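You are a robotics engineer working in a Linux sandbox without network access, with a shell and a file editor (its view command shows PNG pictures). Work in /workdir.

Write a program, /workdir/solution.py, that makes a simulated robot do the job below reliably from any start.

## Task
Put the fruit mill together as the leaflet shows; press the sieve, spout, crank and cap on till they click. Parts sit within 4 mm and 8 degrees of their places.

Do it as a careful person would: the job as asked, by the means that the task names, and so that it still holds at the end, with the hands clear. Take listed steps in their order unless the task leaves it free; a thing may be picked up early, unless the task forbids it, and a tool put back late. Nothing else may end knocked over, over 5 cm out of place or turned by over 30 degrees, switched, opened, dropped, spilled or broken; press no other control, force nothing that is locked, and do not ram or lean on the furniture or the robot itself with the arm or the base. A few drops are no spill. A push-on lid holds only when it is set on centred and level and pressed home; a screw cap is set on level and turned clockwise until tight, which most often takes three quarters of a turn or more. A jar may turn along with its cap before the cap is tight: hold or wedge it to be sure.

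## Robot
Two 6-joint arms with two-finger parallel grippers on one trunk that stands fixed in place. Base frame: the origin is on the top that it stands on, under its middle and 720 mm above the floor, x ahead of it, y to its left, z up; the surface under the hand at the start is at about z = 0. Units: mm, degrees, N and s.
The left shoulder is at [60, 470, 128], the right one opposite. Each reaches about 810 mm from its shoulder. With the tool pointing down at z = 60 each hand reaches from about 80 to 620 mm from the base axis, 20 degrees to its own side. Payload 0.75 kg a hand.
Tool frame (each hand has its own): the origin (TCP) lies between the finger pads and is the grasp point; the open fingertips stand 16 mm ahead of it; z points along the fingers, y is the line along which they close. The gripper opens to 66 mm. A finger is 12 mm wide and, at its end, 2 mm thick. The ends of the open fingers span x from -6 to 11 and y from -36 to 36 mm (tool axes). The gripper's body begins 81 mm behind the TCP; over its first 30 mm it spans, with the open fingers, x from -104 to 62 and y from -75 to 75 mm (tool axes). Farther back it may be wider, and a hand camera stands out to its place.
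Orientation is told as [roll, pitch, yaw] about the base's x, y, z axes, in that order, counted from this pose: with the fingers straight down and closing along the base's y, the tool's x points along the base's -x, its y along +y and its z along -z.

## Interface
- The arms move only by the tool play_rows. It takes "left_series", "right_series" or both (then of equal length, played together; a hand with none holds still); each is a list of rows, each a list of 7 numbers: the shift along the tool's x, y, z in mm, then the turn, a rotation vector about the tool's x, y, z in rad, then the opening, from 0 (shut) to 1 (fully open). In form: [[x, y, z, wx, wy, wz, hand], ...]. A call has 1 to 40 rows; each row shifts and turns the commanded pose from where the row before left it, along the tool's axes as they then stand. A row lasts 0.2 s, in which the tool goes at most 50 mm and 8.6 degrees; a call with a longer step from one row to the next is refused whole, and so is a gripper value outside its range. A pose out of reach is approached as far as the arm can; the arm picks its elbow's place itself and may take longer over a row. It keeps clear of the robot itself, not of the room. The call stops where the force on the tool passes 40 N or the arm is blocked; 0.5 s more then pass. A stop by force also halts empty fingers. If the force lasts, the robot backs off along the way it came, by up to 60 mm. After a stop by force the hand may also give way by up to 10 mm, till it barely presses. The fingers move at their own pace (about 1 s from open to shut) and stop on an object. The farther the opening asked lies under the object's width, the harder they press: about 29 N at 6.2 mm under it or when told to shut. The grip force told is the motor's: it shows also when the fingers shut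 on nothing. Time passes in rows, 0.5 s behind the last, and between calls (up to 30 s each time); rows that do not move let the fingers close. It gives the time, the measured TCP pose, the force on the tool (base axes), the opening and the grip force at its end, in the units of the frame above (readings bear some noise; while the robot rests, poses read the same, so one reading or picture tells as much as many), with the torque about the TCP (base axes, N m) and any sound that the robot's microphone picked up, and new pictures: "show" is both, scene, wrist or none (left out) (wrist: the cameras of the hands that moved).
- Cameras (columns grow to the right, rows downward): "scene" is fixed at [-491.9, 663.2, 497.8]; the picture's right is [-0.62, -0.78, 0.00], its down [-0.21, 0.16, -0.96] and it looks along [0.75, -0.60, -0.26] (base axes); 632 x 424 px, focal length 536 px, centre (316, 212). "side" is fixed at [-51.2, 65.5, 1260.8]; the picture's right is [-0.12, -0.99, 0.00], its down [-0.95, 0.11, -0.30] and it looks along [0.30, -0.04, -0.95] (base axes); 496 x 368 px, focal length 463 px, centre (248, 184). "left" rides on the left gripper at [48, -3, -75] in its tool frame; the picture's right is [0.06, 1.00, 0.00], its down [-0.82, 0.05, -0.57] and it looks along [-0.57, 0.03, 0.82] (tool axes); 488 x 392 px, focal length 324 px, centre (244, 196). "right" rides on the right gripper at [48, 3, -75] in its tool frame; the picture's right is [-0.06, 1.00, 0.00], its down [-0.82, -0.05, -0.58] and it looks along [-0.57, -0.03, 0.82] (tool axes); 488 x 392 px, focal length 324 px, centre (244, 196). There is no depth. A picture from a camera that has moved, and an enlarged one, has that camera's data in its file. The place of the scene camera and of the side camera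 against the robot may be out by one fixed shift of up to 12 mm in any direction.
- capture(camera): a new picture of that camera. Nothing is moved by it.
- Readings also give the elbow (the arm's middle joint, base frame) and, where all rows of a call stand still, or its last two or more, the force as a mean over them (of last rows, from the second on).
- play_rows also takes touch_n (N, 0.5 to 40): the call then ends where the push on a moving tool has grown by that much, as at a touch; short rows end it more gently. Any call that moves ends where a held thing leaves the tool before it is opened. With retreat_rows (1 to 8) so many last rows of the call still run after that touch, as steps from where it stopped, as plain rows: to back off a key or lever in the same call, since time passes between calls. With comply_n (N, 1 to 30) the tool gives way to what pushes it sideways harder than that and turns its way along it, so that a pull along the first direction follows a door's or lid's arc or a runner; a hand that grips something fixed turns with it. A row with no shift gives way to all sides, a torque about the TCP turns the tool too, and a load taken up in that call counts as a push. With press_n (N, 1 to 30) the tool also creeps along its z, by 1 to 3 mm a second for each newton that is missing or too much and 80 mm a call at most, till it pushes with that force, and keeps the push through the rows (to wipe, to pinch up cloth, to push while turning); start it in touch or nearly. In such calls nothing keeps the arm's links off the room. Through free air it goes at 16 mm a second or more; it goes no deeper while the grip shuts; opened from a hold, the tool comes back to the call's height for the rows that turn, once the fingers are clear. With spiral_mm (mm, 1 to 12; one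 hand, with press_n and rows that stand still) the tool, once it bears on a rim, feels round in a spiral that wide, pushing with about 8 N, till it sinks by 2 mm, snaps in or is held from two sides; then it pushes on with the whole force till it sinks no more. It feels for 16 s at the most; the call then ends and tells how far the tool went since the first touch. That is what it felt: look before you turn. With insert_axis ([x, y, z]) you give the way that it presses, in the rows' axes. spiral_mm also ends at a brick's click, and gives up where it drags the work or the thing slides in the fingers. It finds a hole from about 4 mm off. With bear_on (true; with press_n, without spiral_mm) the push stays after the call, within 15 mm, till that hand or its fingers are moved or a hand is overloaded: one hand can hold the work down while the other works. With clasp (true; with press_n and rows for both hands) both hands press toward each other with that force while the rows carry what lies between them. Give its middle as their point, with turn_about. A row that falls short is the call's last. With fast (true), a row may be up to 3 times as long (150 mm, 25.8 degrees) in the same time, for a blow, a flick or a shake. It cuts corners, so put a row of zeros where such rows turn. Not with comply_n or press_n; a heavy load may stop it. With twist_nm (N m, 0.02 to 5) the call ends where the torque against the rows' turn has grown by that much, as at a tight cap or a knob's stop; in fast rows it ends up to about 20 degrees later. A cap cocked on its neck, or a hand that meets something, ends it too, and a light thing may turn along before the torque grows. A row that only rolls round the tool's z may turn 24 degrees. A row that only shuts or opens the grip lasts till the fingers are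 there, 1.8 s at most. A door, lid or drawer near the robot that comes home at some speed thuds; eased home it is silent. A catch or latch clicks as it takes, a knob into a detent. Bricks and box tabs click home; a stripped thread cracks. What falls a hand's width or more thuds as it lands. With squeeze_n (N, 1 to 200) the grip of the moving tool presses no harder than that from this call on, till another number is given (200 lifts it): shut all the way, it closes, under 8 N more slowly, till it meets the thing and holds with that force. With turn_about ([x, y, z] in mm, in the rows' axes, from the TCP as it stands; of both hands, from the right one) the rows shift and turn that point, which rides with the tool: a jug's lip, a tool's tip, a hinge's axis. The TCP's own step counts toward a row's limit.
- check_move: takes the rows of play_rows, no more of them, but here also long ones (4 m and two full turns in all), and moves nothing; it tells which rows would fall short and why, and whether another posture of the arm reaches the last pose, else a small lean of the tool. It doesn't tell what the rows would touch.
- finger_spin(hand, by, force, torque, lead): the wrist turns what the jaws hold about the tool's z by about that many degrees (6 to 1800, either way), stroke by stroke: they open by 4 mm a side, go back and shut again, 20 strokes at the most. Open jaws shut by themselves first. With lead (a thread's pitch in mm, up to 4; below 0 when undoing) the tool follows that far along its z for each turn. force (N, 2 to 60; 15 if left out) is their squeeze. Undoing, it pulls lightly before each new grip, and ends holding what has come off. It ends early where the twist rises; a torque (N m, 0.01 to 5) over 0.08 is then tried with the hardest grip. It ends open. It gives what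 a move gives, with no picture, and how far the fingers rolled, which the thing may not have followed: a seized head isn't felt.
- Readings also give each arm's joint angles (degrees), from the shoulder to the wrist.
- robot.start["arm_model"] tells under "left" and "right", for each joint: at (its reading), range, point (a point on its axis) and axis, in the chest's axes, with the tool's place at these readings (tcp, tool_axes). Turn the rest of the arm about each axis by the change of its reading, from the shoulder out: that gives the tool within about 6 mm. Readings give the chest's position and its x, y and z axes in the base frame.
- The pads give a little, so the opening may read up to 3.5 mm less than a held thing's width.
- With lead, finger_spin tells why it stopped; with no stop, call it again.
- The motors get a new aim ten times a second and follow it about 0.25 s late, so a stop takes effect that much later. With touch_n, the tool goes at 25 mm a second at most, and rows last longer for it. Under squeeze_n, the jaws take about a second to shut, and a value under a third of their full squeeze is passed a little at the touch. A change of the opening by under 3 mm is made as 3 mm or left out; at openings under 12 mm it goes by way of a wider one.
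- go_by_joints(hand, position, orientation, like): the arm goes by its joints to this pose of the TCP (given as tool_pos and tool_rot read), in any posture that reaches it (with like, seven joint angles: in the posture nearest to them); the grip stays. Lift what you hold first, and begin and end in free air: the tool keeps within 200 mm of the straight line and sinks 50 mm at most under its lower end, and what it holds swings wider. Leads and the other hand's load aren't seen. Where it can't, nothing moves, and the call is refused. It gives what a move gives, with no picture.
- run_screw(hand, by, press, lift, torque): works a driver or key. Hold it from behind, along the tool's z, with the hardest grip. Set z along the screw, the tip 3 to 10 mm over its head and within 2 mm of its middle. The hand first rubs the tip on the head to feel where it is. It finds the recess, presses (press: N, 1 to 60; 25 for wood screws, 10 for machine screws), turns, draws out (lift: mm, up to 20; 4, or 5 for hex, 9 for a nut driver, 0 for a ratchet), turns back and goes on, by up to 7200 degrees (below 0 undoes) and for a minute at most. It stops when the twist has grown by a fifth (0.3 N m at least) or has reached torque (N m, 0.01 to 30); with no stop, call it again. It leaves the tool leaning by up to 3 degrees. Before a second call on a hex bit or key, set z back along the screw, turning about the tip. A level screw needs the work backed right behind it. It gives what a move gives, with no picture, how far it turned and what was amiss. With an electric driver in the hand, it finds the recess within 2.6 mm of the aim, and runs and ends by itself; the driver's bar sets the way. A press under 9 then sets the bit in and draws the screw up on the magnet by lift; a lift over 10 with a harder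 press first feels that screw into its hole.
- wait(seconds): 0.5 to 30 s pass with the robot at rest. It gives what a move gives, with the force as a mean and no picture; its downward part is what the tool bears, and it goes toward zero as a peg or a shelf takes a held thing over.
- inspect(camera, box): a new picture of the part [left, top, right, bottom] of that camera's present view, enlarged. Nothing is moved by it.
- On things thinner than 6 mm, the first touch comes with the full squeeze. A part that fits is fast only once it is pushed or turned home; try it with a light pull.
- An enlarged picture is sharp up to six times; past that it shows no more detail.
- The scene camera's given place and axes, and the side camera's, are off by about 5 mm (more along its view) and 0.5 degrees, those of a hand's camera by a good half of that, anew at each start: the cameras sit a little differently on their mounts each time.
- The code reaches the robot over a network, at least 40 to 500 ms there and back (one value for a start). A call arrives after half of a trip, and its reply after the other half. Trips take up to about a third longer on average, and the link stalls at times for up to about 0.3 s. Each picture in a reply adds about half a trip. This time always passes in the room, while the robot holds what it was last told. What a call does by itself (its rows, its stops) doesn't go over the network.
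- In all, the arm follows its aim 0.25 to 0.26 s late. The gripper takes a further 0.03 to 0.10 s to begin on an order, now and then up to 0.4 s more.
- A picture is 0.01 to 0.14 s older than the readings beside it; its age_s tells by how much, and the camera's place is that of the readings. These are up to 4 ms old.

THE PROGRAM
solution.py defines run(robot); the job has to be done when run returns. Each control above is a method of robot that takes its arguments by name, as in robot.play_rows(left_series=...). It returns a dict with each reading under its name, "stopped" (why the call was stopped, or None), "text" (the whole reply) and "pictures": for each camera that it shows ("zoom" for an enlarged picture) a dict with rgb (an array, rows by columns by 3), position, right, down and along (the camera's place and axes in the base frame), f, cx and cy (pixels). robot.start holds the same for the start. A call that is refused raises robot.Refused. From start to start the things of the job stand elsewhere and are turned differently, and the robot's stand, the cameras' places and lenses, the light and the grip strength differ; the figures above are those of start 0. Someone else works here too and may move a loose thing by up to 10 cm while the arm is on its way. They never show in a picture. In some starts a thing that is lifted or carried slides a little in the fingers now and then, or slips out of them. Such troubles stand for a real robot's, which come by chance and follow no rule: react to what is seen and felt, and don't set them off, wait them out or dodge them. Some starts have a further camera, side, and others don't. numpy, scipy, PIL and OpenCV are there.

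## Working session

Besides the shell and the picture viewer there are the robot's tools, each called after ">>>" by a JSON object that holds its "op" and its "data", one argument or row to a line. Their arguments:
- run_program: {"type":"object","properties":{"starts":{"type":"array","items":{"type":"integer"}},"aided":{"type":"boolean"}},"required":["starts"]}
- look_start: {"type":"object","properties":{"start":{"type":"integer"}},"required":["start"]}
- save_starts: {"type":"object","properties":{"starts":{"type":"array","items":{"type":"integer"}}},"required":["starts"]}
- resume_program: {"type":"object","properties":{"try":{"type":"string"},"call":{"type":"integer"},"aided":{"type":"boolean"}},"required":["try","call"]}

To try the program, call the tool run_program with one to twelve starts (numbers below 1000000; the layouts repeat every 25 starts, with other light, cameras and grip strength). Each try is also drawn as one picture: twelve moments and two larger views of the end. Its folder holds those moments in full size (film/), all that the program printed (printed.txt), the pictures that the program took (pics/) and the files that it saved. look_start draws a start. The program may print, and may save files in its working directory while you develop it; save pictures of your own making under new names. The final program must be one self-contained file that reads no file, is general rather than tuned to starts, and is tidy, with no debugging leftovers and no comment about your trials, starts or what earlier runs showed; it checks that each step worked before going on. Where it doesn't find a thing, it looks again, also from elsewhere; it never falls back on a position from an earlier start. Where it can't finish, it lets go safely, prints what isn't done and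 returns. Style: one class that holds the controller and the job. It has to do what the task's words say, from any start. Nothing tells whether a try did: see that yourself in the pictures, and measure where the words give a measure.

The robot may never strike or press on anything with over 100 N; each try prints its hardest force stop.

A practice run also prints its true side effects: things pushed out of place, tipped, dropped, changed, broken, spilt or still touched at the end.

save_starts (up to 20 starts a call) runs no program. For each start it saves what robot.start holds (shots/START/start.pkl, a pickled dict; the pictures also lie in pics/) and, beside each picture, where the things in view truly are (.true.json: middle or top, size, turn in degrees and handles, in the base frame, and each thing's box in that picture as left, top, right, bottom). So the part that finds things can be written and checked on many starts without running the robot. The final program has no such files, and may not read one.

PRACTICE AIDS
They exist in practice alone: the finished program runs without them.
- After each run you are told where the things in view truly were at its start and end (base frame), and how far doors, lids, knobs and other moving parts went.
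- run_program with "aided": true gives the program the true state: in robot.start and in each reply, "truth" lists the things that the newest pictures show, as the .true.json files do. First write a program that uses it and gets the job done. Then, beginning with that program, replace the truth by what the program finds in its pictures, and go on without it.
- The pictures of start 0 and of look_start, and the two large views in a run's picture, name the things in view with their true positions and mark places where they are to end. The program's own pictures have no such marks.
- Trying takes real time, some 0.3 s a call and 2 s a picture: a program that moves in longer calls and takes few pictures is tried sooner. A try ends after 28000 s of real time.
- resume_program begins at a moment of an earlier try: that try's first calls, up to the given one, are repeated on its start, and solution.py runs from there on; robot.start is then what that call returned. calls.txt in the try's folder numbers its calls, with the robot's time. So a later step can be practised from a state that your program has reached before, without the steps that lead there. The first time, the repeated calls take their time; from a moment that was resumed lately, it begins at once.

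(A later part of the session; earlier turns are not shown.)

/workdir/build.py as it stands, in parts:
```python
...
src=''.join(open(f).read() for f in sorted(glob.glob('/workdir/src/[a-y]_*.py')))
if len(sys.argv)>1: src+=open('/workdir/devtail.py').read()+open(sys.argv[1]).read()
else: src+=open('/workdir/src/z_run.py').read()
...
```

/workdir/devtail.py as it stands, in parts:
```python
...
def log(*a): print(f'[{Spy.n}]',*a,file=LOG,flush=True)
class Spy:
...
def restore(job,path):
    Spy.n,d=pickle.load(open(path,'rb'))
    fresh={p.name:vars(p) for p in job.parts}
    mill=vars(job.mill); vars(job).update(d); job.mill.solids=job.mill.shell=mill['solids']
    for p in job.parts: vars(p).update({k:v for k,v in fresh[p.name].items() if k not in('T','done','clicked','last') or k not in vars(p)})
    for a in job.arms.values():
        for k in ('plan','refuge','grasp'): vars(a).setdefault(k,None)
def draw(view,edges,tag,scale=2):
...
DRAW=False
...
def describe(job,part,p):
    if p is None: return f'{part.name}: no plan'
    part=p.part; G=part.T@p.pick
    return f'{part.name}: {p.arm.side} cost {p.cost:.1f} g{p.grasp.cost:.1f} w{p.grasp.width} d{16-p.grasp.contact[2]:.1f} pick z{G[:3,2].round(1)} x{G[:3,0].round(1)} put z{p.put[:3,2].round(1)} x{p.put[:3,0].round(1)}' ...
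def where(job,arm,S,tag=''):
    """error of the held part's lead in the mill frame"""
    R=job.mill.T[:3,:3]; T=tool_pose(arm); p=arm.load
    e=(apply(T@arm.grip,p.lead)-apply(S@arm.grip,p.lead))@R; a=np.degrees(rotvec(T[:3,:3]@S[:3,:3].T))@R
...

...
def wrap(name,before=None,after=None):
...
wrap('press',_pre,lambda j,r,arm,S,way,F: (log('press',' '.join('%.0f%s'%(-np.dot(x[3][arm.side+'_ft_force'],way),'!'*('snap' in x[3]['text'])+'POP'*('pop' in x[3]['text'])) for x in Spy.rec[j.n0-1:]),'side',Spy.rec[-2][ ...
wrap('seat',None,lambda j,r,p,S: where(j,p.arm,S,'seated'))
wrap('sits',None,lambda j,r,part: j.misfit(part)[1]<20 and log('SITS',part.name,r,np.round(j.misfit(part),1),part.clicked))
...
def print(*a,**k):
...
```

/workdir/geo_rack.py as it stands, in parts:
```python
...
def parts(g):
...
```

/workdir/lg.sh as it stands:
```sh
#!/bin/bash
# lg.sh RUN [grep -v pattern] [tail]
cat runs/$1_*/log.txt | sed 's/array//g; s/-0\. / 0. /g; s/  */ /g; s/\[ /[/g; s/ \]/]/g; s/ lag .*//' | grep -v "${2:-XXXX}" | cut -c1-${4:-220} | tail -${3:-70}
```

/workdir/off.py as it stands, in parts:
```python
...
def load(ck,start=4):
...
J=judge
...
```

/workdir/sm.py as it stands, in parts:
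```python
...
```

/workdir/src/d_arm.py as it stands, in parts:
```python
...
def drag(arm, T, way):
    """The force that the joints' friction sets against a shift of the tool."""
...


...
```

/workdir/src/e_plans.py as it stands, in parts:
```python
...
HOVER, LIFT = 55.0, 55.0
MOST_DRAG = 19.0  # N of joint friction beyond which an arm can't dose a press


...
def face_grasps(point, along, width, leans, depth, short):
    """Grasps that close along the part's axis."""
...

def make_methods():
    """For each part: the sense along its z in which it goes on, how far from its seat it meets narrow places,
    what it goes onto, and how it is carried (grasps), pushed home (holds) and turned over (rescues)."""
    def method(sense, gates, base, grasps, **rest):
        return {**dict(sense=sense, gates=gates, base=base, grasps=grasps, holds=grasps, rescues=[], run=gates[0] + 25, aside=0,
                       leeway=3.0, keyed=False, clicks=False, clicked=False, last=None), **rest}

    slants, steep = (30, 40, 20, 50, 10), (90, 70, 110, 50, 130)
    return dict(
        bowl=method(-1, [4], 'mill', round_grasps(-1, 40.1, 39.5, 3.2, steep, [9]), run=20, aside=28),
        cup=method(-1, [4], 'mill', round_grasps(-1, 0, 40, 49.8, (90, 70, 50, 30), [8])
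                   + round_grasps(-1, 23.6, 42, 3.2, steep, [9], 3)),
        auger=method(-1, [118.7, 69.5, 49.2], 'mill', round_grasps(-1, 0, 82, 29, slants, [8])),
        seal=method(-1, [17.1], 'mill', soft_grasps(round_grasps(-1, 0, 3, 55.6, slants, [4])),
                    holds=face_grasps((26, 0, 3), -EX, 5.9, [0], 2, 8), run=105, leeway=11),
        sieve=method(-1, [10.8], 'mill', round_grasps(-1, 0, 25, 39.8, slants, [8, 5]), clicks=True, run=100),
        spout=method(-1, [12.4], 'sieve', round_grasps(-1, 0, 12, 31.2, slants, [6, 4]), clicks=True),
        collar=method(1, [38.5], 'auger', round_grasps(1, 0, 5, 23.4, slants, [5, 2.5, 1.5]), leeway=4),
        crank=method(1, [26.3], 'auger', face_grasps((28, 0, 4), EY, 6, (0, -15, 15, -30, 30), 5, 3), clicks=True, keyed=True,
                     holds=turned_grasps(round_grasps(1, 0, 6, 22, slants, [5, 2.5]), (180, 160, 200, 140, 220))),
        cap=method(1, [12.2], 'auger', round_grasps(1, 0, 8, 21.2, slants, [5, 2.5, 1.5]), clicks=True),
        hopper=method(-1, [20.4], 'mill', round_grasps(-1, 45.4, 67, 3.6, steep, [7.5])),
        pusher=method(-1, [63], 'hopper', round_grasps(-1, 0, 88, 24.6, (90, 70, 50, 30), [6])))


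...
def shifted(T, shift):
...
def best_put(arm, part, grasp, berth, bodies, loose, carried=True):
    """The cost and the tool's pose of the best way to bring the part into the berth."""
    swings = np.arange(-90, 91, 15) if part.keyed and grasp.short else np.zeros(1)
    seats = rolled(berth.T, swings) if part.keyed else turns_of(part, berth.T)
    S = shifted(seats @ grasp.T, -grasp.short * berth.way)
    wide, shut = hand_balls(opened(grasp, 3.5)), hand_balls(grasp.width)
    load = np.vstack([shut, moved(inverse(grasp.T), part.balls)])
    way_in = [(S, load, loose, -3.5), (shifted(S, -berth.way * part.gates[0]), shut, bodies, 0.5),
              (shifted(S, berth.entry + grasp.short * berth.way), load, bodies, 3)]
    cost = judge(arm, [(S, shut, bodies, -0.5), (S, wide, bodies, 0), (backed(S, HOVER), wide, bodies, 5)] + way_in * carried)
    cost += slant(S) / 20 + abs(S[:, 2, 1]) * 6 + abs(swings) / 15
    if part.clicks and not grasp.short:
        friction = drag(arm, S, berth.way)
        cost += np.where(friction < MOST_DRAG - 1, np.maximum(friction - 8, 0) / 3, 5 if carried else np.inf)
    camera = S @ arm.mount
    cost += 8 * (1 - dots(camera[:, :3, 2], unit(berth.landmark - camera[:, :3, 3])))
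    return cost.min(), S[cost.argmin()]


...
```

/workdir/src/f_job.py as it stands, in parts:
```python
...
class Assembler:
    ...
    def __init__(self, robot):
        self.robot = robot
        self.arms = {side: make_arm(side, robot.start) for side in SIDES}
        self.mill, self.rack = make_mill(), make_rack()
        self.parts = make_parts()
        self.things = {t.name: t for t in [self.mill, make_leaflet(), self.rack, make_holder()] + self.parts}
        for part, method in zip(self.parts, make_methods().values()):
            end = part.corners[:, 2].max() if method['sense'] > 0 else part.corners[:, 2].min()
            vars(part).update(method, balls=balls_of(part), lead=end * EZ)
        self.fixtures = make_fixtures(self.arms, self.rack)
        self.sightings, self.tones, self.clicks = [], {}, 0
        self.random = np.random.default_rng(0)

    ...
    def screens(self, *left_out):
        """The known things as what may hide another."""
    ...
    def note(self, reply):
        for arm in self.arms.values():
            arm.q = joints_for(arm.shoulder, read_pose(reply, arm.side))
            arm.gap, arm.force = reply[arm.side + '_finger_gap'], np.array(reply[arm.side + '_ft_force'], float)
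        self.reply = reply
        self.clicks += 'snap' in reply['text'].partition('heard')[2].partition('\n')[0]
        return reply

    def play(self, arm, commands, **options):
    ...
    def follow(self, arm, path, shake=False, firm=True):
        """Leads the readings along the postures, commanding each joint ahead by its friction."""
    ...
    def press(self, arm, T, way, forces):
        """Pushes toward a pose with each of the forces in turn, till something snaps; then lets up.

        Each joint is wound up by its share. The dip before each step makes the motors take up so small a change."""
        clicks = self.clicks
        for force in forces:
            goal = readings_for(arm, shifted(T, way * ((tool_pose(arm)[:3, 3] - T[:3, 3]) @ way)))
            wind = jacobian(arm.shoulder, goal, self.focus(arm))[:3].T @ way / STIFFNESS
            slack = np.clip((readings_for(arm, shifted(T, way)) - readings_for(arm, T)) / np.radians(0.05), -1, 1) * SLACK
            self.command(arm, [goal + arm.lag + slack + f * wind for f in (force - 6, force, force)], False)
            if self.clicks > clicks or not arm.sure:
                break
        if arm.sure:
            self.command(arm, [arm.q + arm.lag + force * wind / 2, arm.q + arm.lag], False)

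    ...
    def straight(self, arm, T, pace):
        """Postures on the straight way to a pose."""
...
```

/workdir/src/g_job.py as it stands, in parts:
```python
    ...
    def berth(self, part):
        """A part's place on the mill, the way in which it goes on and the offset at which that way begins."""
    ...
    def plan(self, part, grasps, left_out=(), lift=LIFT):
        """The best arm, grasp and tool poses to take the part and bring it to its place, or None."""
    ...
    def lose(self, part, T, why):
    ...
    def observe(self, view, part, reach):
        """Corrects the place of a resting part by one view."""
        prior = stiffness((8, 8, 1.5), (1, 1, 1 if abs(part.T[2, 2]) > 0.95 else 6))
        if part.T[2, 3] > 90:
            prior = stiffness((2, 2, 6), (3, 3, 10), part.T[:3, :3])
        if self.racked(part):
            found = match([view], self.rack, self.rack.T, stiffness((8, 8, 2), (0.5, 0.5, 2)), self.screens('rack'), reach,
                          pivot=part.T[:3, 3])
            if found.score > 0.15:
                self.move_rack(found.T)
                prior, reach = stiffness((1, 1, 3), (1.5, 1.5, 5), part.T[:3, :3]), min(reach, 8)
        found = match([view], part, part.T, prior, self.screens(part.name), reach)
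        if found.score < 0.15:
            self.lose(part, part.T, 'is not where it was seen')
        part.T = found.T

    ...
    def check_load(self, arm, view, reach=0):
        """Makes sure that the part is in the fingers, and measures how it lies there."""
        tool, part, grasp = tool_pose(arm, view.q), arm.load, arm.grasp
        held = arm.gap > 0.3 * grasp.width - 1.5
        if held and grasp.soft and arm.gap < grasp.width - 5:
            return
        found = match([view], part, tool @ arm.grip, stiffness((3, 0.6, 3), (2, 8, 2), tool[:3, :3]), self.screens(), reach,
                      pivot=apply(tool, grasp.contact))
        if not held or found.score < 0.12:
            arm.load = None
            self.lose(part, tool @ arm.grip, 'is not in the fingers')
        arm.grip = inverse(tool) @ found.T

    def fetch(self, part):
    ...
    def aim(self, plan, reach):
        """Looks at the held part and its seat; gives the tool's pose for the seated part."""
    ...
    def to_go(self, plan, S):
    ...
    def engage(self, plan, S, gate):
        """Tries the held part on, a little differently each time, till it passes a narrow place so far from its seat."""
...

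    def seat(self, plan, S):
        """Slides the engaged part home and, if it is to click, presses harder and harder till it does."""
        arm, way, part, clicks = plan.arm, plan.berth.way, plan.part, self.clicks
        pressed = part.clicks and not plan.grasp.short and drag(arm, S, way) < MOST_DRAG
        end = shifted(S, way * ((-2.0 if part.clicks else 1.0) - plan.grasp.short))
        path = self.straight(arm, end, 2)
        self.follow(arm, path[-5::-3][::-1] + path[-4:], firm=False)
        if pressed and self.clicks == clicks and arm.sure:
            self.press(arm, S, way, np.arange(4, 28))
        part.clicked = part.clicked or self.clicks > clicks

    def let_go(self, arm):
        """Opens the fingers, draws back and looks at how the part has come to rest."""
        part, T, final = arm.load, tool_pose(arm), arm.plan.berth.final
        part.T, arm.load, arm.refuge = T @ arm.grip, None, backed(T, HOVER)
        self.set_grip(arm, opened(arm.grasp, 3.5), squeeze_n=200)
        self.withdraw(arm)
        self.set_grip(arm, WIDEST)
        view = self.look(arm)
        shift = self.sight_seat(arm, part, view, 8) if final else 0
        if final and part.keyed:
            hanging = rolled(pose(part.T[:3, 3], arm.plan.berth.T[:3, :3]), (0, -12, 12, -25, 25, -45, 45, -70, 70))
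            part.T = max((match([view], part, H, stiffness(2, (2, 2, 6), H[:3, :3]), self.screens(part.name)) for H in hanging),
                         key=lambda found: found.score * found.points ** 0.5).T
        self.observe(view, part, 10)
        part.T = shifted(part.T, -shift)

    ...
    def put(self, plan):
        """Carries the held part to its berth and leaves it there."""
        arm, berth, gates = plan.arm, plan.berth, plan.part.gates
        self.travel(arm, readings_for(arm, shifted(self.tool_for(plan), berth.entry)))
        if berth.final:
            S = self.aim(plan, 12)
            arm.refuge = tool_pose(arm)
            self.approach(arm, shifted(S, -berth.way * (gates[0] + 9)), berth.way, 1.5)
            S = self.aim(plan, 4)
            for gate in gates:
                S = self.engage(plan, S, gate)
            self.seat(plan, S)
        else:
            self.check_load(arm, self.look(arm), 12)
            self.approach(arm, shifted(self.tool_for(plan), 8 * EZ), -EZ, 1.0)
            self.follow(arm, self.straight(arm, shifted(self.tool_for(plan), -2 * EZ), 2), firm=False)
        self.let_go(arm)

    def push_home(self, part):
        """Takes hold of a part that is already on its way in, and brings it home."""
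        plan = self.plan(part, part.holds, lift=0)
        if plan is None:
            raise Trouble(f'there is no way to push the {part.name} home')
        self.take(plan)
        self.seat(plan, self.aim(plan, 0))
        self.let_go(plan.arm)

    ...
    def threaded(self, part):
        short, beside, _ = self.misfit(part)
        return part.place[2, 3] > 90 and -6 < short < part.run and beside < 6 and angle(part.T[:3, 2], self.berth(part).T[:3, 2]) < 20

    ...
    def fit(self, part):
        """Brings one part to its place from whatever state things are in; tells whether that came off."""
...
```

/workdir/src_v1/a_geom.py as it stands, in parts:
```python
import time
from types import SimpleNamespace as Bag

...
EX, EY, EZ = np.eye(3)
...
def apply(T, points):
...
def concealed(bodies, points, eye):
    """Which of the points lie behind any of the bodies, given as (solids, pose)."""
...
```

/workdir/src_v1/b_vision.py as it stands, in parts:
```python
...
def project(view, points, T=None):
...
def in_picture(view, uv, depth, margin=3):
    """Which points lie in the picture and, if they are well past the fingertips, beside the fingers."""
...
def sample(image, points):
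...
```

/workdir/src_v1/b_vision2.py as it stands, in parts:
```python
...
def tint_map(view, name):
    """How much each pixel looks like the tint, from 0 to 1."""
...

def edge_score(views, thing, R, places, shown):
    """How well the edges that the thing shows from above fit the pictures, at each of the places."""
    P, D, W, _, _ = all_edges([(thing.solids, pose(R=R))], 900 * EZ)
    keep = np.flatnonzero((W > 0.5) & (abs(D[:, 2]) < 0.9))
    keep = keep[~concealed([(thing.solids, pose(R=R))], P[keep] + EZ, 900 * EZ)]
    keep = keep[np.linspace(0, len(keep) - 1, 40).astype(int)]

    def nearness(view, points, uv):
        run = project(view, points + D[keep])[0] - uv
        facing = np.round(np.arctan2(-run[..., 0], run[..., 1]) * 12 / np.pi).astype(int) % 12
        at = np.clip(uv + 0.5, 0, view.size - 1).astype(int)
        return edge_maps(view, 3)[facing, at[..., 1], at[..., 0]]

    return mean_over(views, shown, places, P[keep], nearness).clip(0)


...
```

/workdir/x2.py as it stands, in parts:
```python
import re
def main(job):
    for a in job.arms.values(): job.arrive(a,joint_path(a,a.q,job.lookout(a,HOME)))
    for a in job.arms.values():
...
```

View /workdir/pics/m.png

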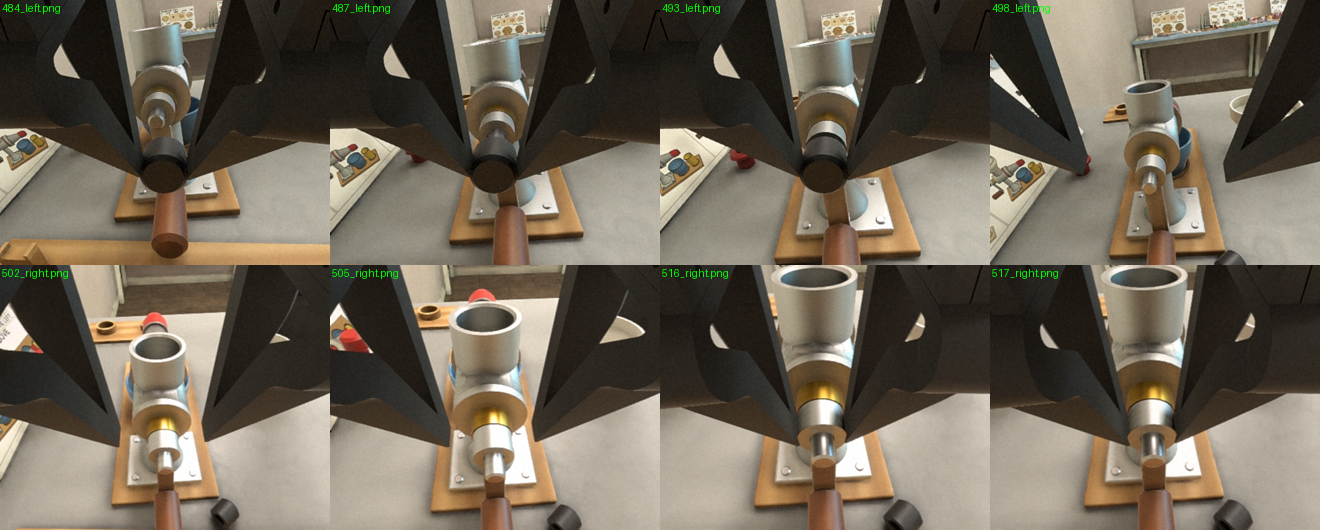

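```bash
cd /workdir && python3 - <<'E'
s=open('/workdir/src/f_job.py').read()
s=s.replace("""        self.clicks += 'snap' in reply['text'].partition('heard')[2].partition('\\n')[0]
""","""        self.sounds += re.findall('snap|pop', ' '.join(re.findall('heard:.*', reply['text'])))
""").replace("self.sightings, self.tones, self.clicks = [], {}, 0","self.sightings, self.tones, self.sounds = [], {}, []")
s=s.replace("""        clicks = self.clicks
        for force in forces:""","""        for force in forces:""").replace("if self.clicks > clicks or not arm.sure:","if self.sounds or not arm.sure:")
s=s.replace("till something snaps; then","till something is heard; then")
open('/workdir/src/f_job.py','w').write(s)
s=open('/workdir/src/a_geom.py').read()
s=s.replace("import time\n","import re\nimport time\n")
open('/workdir/src/a_geom.py','w').write(s)
s=open('/workdir/src/b_vision2.py').read()
s=s.replace('''def edge_score(''','''def tinted(view, thing, T, others):
    """How much the thing's place in the view shows its chief colour (0 to 1; 1 where too little of it is in sight)."""
    name, marks = next(iter(thing.colours.items()))
    points = apply(T, marks)
    uv, depth = project(view, points)
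    shown = in_picture(view, uv, depth) & ~concealed(view.hand + others, points, view.T[:3, 3])
    return sample(tint_map(view, name), uv[None])[0][shown].mean() if shown.sum() > 2 else 1.0


def edge_score(''')
open('/workdir/src/b_vision2.py','w').write(s)
s=open('/workdir/src/g_job.py').read()
a=s.index('    def seat('); b=s.index('    def let_go')
s=s[:a]+'''    def insert(self, plan, S):
        """Brings the held part through the narrow places that are still ahead and slides it home."""
        arm, way, part = plan.arm, plan.berth.way, plan.part
        for gate in part.gates:
            if self.to_go(plan, S) > gate - 3:
                S = self.engage(plan, S, gate)
        self.sounds.clear()
        end = shifted(S, way * (-2.5 if part.clicks and not part.clicked else 0 if part.clicks else 1 - plan.grasp.short))
        path = self.straight(arm, end, 2)
        self.follow(arm, path[-5::-3][::-1] + path[-4:], firm=False)
        if part.clicks and not part.clicked:
            self.click(plan, S)

    def click(self, plan, S):
        """Presses till the part clicks. The auger passes a push from behind on to the sieve, so that is kept small."""
        part = plan.part
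        most = 12.5 if plan.grasp.short else (16 if part.sense > 0 else 24) + 4 * min(part.presses, 2)
        part.presses += not plan.grasp.short
        if plan.arm.sure and not self.sounds:
            self.press(plan.arm, S, plan.berth.way, np.arange(0, most, 0.8 if part.sense > 0 else 2))
        part.clicked = 'snap' in self.sounds
        for name in ('sieve', 'crank')[:self.sounds.count('pop')]:
            self.things[name].clicked = self.things[name].done = False

'''+s[b:]
s=s.replace('''            S = self.aim(plan, 4)
            for gate in gates:
                S = self.engage(plan, S, gate)
            self.seat(plan, S)
''','''            self.insert(plan, self.aim(plan, 4))
''').replace("self.seat(plan, self.aim(plan, 0))","self.insert(plan, self.aim(plan, 0))")
s=s.replace('''        if found.score < 0.15:
            self.lose(part, part.T''','''        if found.score < 0.15 or tinted(view, part, found.T, self.screens(part.name)) < 0.15:
            self.lose(part, part.T''')
s=s.replace("if not held or found.score < 0.12:","if not held or found.score < 0.12 or tinted(view, part, found.T, self.screens()) < 0.1:")
s=s.replace("< part.run and beside < 6 and","< part.run and beside < 9 and")
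open('/workdir/src/g_job.py','w').write(s)
s=open('/workdir/src/e_plans.py').read()
s=s.replace("clicked=False, last=None)","clicked=False, presses=0, last=None)").replace("face_grasps((28, 0, 4), EY, 6, (0, -15, 15, -30, 30), 5, 3)","face_grasps((23, 0, 4), EY, 6, (0, -15, 15, -30, 30), 5, 1.5)")
s=s.replace("""        friction = drag(arm, S, berth.way)
        cost += np.where(friction < MOST_DRAG - 1, np.maximum(friction - 8, 0) / 3, 5 if carried else np.inf)
""","""        cost += np.maximum(drag(arm, S, berth.way) - 8, 0) / 3
""").replace("MOST_DRAG = 19.0  # N of joint friction beyond which an arm can't dose a press\n","")
open('/workdir/src/e_plans.py','w').write(s)
s=open('/workdir/devtail.py').read()
s=s.replace("wrap('seat',","wrap('insert',").replace("'clicked','last')","'clicked','last','presses')").replace("    for a in job.arms.values():\n","    job.sounds=[]\n    for a in job.arms.values():\n        if a.load is not None: a.load=job.things[a.load.name]\n")
s+='''
_tinted=tinted
def tinted(view,thing,T,others):
    r=_tinted(view,thing,T,others); log('  tint',thing.name,round(float(r),2)); return r
'''
open('/workdir/devtail.py','w').write(s)
E
cat > x12.py <<'E'
def tr(job,tag):
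    job.robot.capture(camera='scene'); t=Spy.truth
    log(tag,' '.join(f"{n[-5:]} {t[n]['centre'][0]:.0f}/{t[n]['centre'][1]:.0f}/{t[n]['centre'][2]:.0f}" for n in ('auger','cone sieve','crank','crank cap') if n in t))
def main(job):
    global DRAW
    restore(job,'/workdir/runs/030_start4/ck_collar.pkl'); DRAW=True
    for p in job.parts[:7]: p.T=job.berth(p).T; p.clicked=p.clicks
    crank=job.parts[7]; job.fetch(crank); job.put(job.arms['right'].plan); tr(job,'put'); job.fit(crank); tr(job,'crank')
    job.fit(job.parts[8]); tr(job,'cap')
E
python3 build.py x12.py; cat > t28.py <<'E'
exec(open('/workdir/off.py').read())
j=load('/workdir/runs/030_start4/ck_collar.pkl'); crank=j.parts[7]
for p in j.parts[:7]: p.T=j.berth(p).T
p=j.plan(crank,crank.grasps); print(describe(j,crank,p))
E
python3 t28.py
```

```text
crank: right cost 7.0 g0.0 w6 d5.0 pick z[ 0. -0. -1.] x[ 1.  -0.1  0. ] put z[ 0.5 -0.  -0.9] x[ 0.9 -0.   0.5]
```

>>> {"op": "resume_program", "data": {
  "try": "030_start4",
  "call": 342,
  "aided": true
}}

```text
start 4: the program ran to its end; ended at 871 s after 106 calls; force stops 0; side effects: none; picture: runs/035_start4/film.png
truly, at the start (base frame, mm): pulp bowl middle [256.0, -447.0, 24.0], turned 40.0 degrees; peel cup middle [472.0, -374.0, 26.0], turned -40.0 degrees; auger middle [228.0, 12.0, 40.0], turned -100.0 degrees; mill seal middle [404.0, 73.0, 40.0], turned -17.0 degrees; brass collar middle [385.0, 19.0, 40.0], turned -129.0 degrees; hopper middle [206.0, -304.0, 37.0], turned -111.0 degrees; pusher middle [490.0, -277.0, 49.0], turned 127.0 degrees; cone sieve middle [312.0, 56.0, 40.0], turned 84.0 degrees; peel spout middle [304.0, -45.0, 40.0], turned 84.0 degrees; crank middle [431.0, -59.0, 41.0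], turned -4.0 degrees; crank cap middle [465.0, 23.0, 40.0], turned 89.0 degrees; leaflet middle [634.0, 502.0, 133.0], turned -90.0 degrees; press handle middle [415.0, 312.0, 17.0], turned -90.0 degrees; hopper holder middle [425.0, -505.0, 11.0], turned -90.0 degrees; drain disc middle [330.0, 322.0, 13.0], turned -90.0 degrees; washer middle [245.0, 332.0, 19.0], turned -90.0 degrees
truly, at the end (base frame, mm): pulp bowl middle [356.0, -266.0, 32.0], turned 93.0 degrees; peel cup middle [357.0, -343.0, 34.0], turned -50.0 degrees; auger middle [355.0, -206.0, 104.0], turned 180.0 degrees; mill seal middle [355.0, -217.0, 104.0], turned -95.0 degrees; brass collar middle [355.0, -144.0, 104.0], turned 180.0 degrees; hopper middle [206.0, -304.0, 37.0], turned -111.0 degrees; pusher middle [490.0, -277.0, 49.0], turned 127.0 degrees; cone sieve middle [355.0, -264.0, 105.0], turned 168.0 degrees; peel spout middle [355.0, -314.0, 105.0], turned 3.0 degrees; crank middle [355.0, -106.0, 72.0], turned -7.0 degrees; crank cap middle [356.0, -110.0, 103.0], turned 151.0 degrees; leaflet middle [634.0, -210.0, 133.0], turned -90.0 degrees; drying rack middle [356.0, 1.0, 17.0], turned -95.0 degrees; washer middle [245.0, 332.0, 19.0], turned -90.0 degrees; drain disc middle [330.0, 322.0, 13.0], turned -90.0 degrees; spindle middle [335.0, 207.0, 65.0], turned -90.0 degrees
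[425] a pose is beyond the left arm
[438] the cap is not in the fingers
[447] there is no way to take the cap
[447] there is no way to take the cap
[447] there is no way to take the cap
[447] there is no way to take the cap
[447] there is no way to take the cap
[447] there is no way to take the cap
[447] there is no way to take the cap
[447] there is no way to take the cap
[447] there is no way to take the cap
[447] there is no way to take the cap
[447] there is no way to take the cap
[447] there is no way to take the cap
[447] there is no way to take the cap
[447] there is no way to take the cap
[447] there is no way to take the cap
[447] there is no way to take the cap
[447] there is no way to take the cap
[447] there is no way to take the cap
[447] there is no way to take the cap
[447] there is no way to take the cap
calls 448 real 141
```

```bash
cd /workdir && ./lg.sh 035 'approach\|grip\|match' 400 190
```

```text
[342] crank: right cost 7.0 g0.0 w6 d5.0 pick z[0. 0. -1.] x[1. -0.1 0.] put z[0.5 0. -0.9] x[0.9 0. 0.5]
[346] tint crank 0.98
[352] tint crank 0.95
[360] tint crank 1.0
[362] tint crank 1.0
[364] tint crank 1.0
[366] tint crank 1.0
[366] to go 34.5
[372] tint crank 1.0
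[372] to go 19.0
[372] engaged 26.3 at [-19.1 0. 0.] rot [-0.2 -0.5 0.2] aim [-2.1 -5. 13.9] F [-11. 4. -0.] gap 4.9
[385] REPLY None heard: snap
[386] press 11 5 3 3 10 15 10 13 15 11 14 15 19! -1 side [2.42 -2.5] drag 13
[386] after at [-1.8 -2.2 0.8] rot [0. -0.1 0.5] aim [-2.7 -3. 9.5] F [1. -1. -5.] gap 4.9
[386] seated at [-2. -1.6 0.7] rot [0.1 0.1 0.6] aim [-2.7 -3. 9.5] F [1. -1. -5.] gap 4.9
[390] tint crank 0.86
[391] put auger 355/-206/104 sieve 355/-264/105 crank 354/-106/72 k cap 465/22/40
[391] SITS crank True [0.7 1.4 1.4] True
[391] checkpoint crank
[392] crank auger 355/-206/104 sieve 355/-264/105 crank 354/-106/72 k cap 465/22/40
[392] cap: left cost 17.8 g1.8 w21.2 d1.5 pick z[0.1 -0.5 -0.9] x[0.2 0.9 -0.5] put z[0.3 -0.5 -0.8] x[0.2 0.9 -0.5]
[396] tint cap 0.55
[398] tint cap 0.59
[404] tint cap 0.54
[406] tint cap 0.81
[408] tint cap 0.46
[412] tint cap 0.5
[412] to go 22.4
[415] tint cap 0.48
[415] to go 9.6
[421] tint cap 0.62
[421] to go 12.4
[425] TROUBLE a pose is beyond the left arm
[426] tint cap 0.75
[429] tint cap 0.74
[432] tint cap 0.65
[432] to go 20.4
[437] REPLY stopped in row 7 (left hand): the held thing left the tool; the commanded pose is now the measured one stopped in row 7 (left hand): the held thing left the tool; the commanded p
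[438] TROUBLE the cap is not in the fingers
[440] FIND AGAIN cap [357.08 -110.88 110.98]
[447] FOUND cap [334. -250. 9.] [0. 0. 1.]
[447] TROUBLE there is no way to take the cap
[447] TROUBLE there is no way to take the cap
[447] TROUBLE there is no way to take the cap
[447] TROUBLE there is no way to take the cap
[447] TROUBLE there is no way to take the cap
[447] TROUBLE there is no way to take the cap
[447] TROUBLE there is no way to take the cap
[447] TROUBLE there is no way to take the cap
[447] TROUBLE there is no way to take the cap
[447] TROUBLE there is no way to take the cap
[447] TROUBLE there is no way to take the cap
[447] TROUBLE there is no way to take the cap
[447] TROUBLE there is no way to take the cap
[447] TROUBLE there is no way to take the cap
[447] TROUBLE there is no way to take the cap
[447] TROUBLE there is no way to take the cap
[447] TROUBLE there is no way to take the cap
[447] TROUBLE there is no way to take the cap
[447] TROUBLE there is no way to take the cap
[447] TROUBLE there is no way to take the cap
[447] checkpoint cap
[448] cap auger 355/-206/104 sieve 355/-264/105 crank 355/-106/72 k cap 356/-110/103
```

```bash
cd /workdir && ./lg.sh 035 'tint\|no way' 400 150 | sed -n '/^.40[48]/,/FOUND/p' | head -50; python3 sm.py 035 6 220 0.25,0.1,0.75,0.9 'o_04[0-3][2-9]_cap*' 'o_0421_cap*'
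```

```text
[404] match cap 0.44 91 [0. 1.8 0.] [-0.9 0.1 -0.1]
[406] match cap 0.48 91 [0. 0.1 0.1] [-0.1 0. -0.1]
[408] match cap 0.42 89 [0.4 0.3 -1.2] [-2.2 0. -1.3]
[408] match mill 0.39 393 [1.9 2.2 1.] [0. 0. 0.2]
[408] match auger 0.3 44 [0. 0.2 -0.5] [0. 0. -0.]
[411] approach 2.1/-1.3 2.4/0.2 0.2/-0.4
[412] match cap 0.39 89 [0. 0.1 0.] [0. 0. -0.2]
[412] match mill 0.38 415 [1.8 1.4 0.3] [0.2 0. 0.2]
[412] match auger 0.0 0 [0. 0. 0.] [0. 0. 0.]
[412] to go 22.4
[413] approach 0.6/0.4
[415] match cap 0.45 87 [-0.2 0.3 0.7] [-6.7 -0.1 -2.5]
[415] match mill 0.37 423 [1.8 1.5 0.2] [0.2 0. 0.1]
[415] match auger 0.0 0 [0. 0. 0.] [0. 0. 0.]
[415] to go 9.6
[419] approach 1.8/0.3 1.0/-0.3 1.6/-0.9 0.5/0.2
[421] match cap 0.41 85 [-0.2 0.1 0.5] [-6.8 -0.1 -2.4]
[421] match mill 0.4 371 [1.3 0.9 -0.1] [0.2 0. 0.]
[421] match auger 0.0 0 [0. 0. 0.] [0. 0. 0.]
[421] to go 12.4
[425] approach 1.7/0.2 1.9/-0.4 0.9/-0.5 12.2/1.2
[425] TROUBLE a pose is beyond the left arm
[426] match cap 0.4 85 [0.1 -0.1 -0.2] [0.2 0. 0.]
[429] match cap 0.35 85 [0.9 0.5 -2.7] [2. 0. 0.8]
[429] match mill 0.4 319 [1.6 1.3 0.] [0.2 0. 0.]
[429] match auger 0.23 41 [0.1 0.4 -0.3] [0. 0. -0.]
[431] approach 1.3/1.3 0.6/-0.9
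[432] match cap 0.4 85 [0. -0.1 0.] [0.2 0. 0.2]
[432] match mill 0.4 318 [1.3 1.7 0.1] [0.2 0. 0.]
[432] match auger 0.26 22 [0.3 0.5 -0.5] [0. 0. -0.]
[432] to go 20.4
[436] approach 0.5/-0.6 0.8/0.1 1.5/0.3 0.5/-0.4
[437] REPLY stopped in row 7 (left hand): the held thing left the tool; the commanded pose is now the measured one stopped in row 7 (left hand): the h
[438] match cap 0.15 77 [0. 1.4 -1.1] [0.8 0.3 0.5]
[438] TROUBLE the cap is not in the fingers
[439] grip 33.2 -> 33.0 0.0
[440] FIND AGAIN cap [357.08 -110.88 110.98]
[447] match rack 0.31 1449 [7.4 -1.8 -2.1] [1. 0.2 -0.2]
[447] match rack 0.14 1221 [-1.4 0.4 -1.9] [1. 0.2 -0.1]
[447] match cap 0.12 223 [-1. 2.7 1.7] [-0.1 0. -0.2]
[447] match cap 0.12 43 [-7.7 -1.8 -1.4] [0. -0.1 0.]
[447] match cap 0.16 42 [1.8 2.2 -0.1] [0. 0. -0.]
[447] match cap 0.08 135 [-4. 1.3 0.1] [0. -0.1 0.]
[447] match cap 0.08 76 [-3.9 -10.1 -0.4] [-0.1 0. 0.7]
[447] match cap 0.13 78 [-5. -5.9 0.3] [0. 0. 0.4]
[447] match cap 0.13 55 [-13.4 -2.4 0.2] [0. 0. 0.5]
[447] match cap 0.09 70 [4.4 -2.8 0.6] [0.1 0. 0.1]
[447] match cap 0.09 59 [-2.3 -4. -0.3] [-0.1 0. -1.9]
[447] match cap 0.07 119 [-2.8 -2. 0.] [0.1 0. -1.]
[447] match cap 0.09 42 [-8.1 -1.9 -0.1] [0. 0. 0.]
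(1320, 566)
```

View /workdir/pics/m.png

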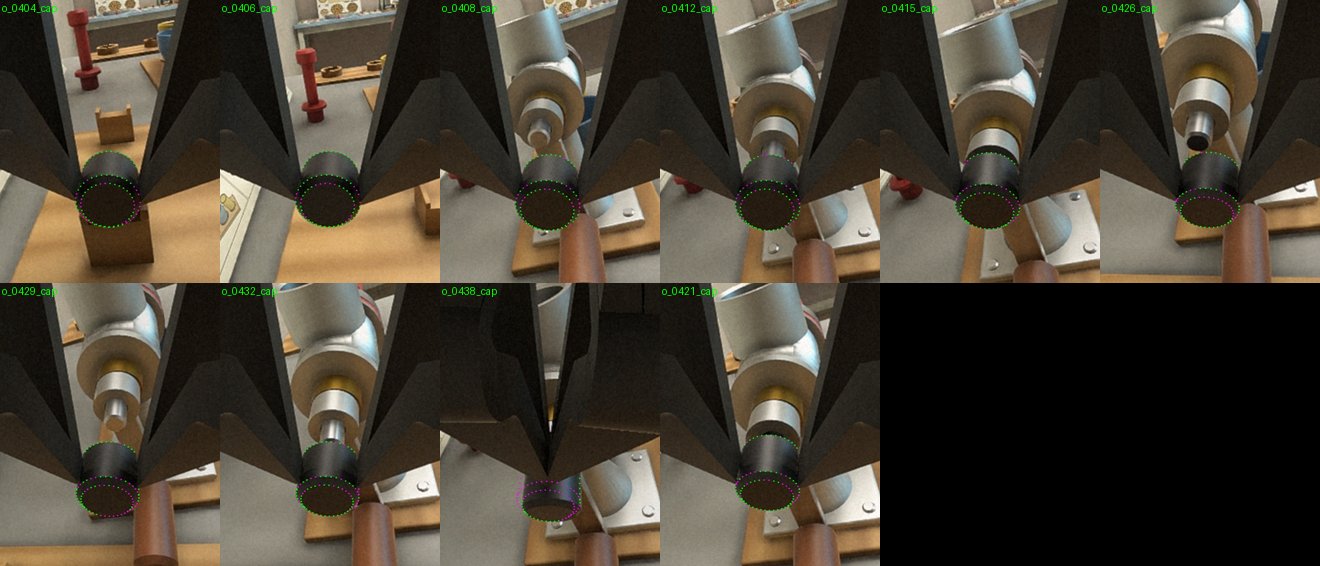

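```bash
cd /workdir && python3 - <<'E'
import pickle,numpy as np
np.set_printoptions(precision=2,suppress=True,linewidth=200)
a,b=pickle.load(open('mill_cal.pkl','rb')); print(type(b),len(b)); 
it=list(b.items()) if isinstance(b,dict) else list(enumerate(b))
print(str(it[0])[:400]); print([k for k,_ in it])
L=pickle.load(open('layouts.pkl','rb'))
for k in (4,8,15,3): print(k,{n:(t['centre'],t['yaw'],t['tilt']) for n,t in L[k].items() if n in('hopper','pusher','leaflet','hopper holder','drying rack')})
print({k:[n for n in ('leaflet','hopper holder','drying rack') if n not in L[k]] for k in L})
E
grep -n "def \|^[a-zA-Z]" t16.py | head -30
```

```text
<class 'list'> 21
(0, array([[   0.15,    0.82,    0.55,  289.26],
       [   0.99,   -0.16,   -0.02, -346.16],
       [   0.07,    0.55,   -0.83,  402.42],
       [   0.  ,    0.  ,    0.  ,    1.  ]]))
[0, 1, 2, 3, 4, 5, 6, 7, 8, 9, 10, 11, 12, 13, 14, 15, 16, 17, 18, 19, 20]
4 {'hopper': ([206.0, -304.0, 37.0], -111.0, 0), 'pusher': ([490.0, -277.0, 49.0], 127.0, 0), 'hopper holder': ([425.0, -505.0, 11.0], -90.0, 0)}
8 {'hopper': ([403.0, -251.0, 31.0], 80.0, 61), 'pusher': ([186.0, -303.0, 49.0], 49.0, 0), 'drying rack': ([243.0, 71.0, 17.0], -87.0, 0), 'leaflet': ([557.0, -168.0, 133.0], -91.0, 0), 'hopper holder': ([375.0, -455.0, 11.0], -90.0, 0)}
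15 {'hopper': ([305.0, -310.0, 45.0], 135.0, 0), 'pusher': ([487.0, -203.0, 16.0], 101.0, 94), 'drying rack': ([364.0, 101.0, 17.0], -90.0, 0)}
3 {'hopper': ([414.0, -481.0, 45.0], -53.0, 0), 'pusher': ([457.0, -374.0, 49.0], 165.0, 0), 'drying rack': ([344.0, 25.0, 17.0], -88.0, 0), 'leaflet': ([620.0, -196.0, 133.0], -88.0, 0), 'hopper holder': ([416.0, -501.0, 11.0], -114.0, 0)}
{0: ['leaflet', 'hopper holder', 'drying rack'], 1: ['leaflet', 'hopper holder', 'drying rack'], 2: ['leaflet', 'drying rack'], 3: [], 4: ['leaflet', 'drying rack'], 5: ['leaflet', 'drying rack'], 6: ['leaflet', 'drying rack'], 7: ['leaflet'], 8: [], 9: ['leaflet', 'drying rack'], 10: ['leaflet'], 11: ['leaflet'], 12: ['hopper holder'], 13: ['leaflet', 'hopper holder'], 14: ['leaflet', 'hopper holder', 'drying rack'], 15: ['leaflet', 'hopper holder'], 16: ['leaflet', 'hopper holder', 'drying rack'], 17: ['leaflet'], 18: ['hopper holder', 'drying rack'], 19: ['leaflet', 'drying rack'], 20: ['leaflet'], 21: ['leaflet', 'hopper holder', 'drying rack'], 22: ['leaflet', 'drying rack'], 23: ['leaflet', 'drying rack'], 24: ['leaflet', 'hopper holder', 'drying rack']}
1:import sys; src=open('t8.py').read().split("if __name__")[0]; exec(src)
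2:G,grp=loadall('all_cal2.pkl')
3:truth=dict(bowlx=256,bowly=-447,cupx=472,cupy=-374,hopperx=206,hoppery=-304,pusherx=490,pushery=-277,holderx=425,holdery=-505)
5:c=vec(355.57,1.61,0); k=0.9945
6:for vs in grp:
10:for p in G:
12:G['mx']=355.7; G['my']=-177.5
13:G.update(truth); G.update(a_y=-127.5,v_y=-47.5,p_y=-47.5,s_y=42.5,c_y=27.5,q_y=107.5,a_z=40,v_z=40,p_z=40,s_z=40,c_z=40,q_z=40,k_z=40,o_2i=12.7,o_1i=15.5,o_2o=16.5,o_1o=19.6)
14:fixed=set(truth)|{'a_z','v_z','p_z','s_z','c_z','q_z','k_z','a_y','v_y','p_y','s_y','c_y','q_y','b_i1'}
15:free=[p for p in G if p not in fixed]
16:print(len(free))
17:G=adjust(scene,G,free,grp,(5,4,3,2),sig=1.5,sigs=dict(a_pitch=0.05))
18:saveall('all_cal3.pkl',G,grp)
```

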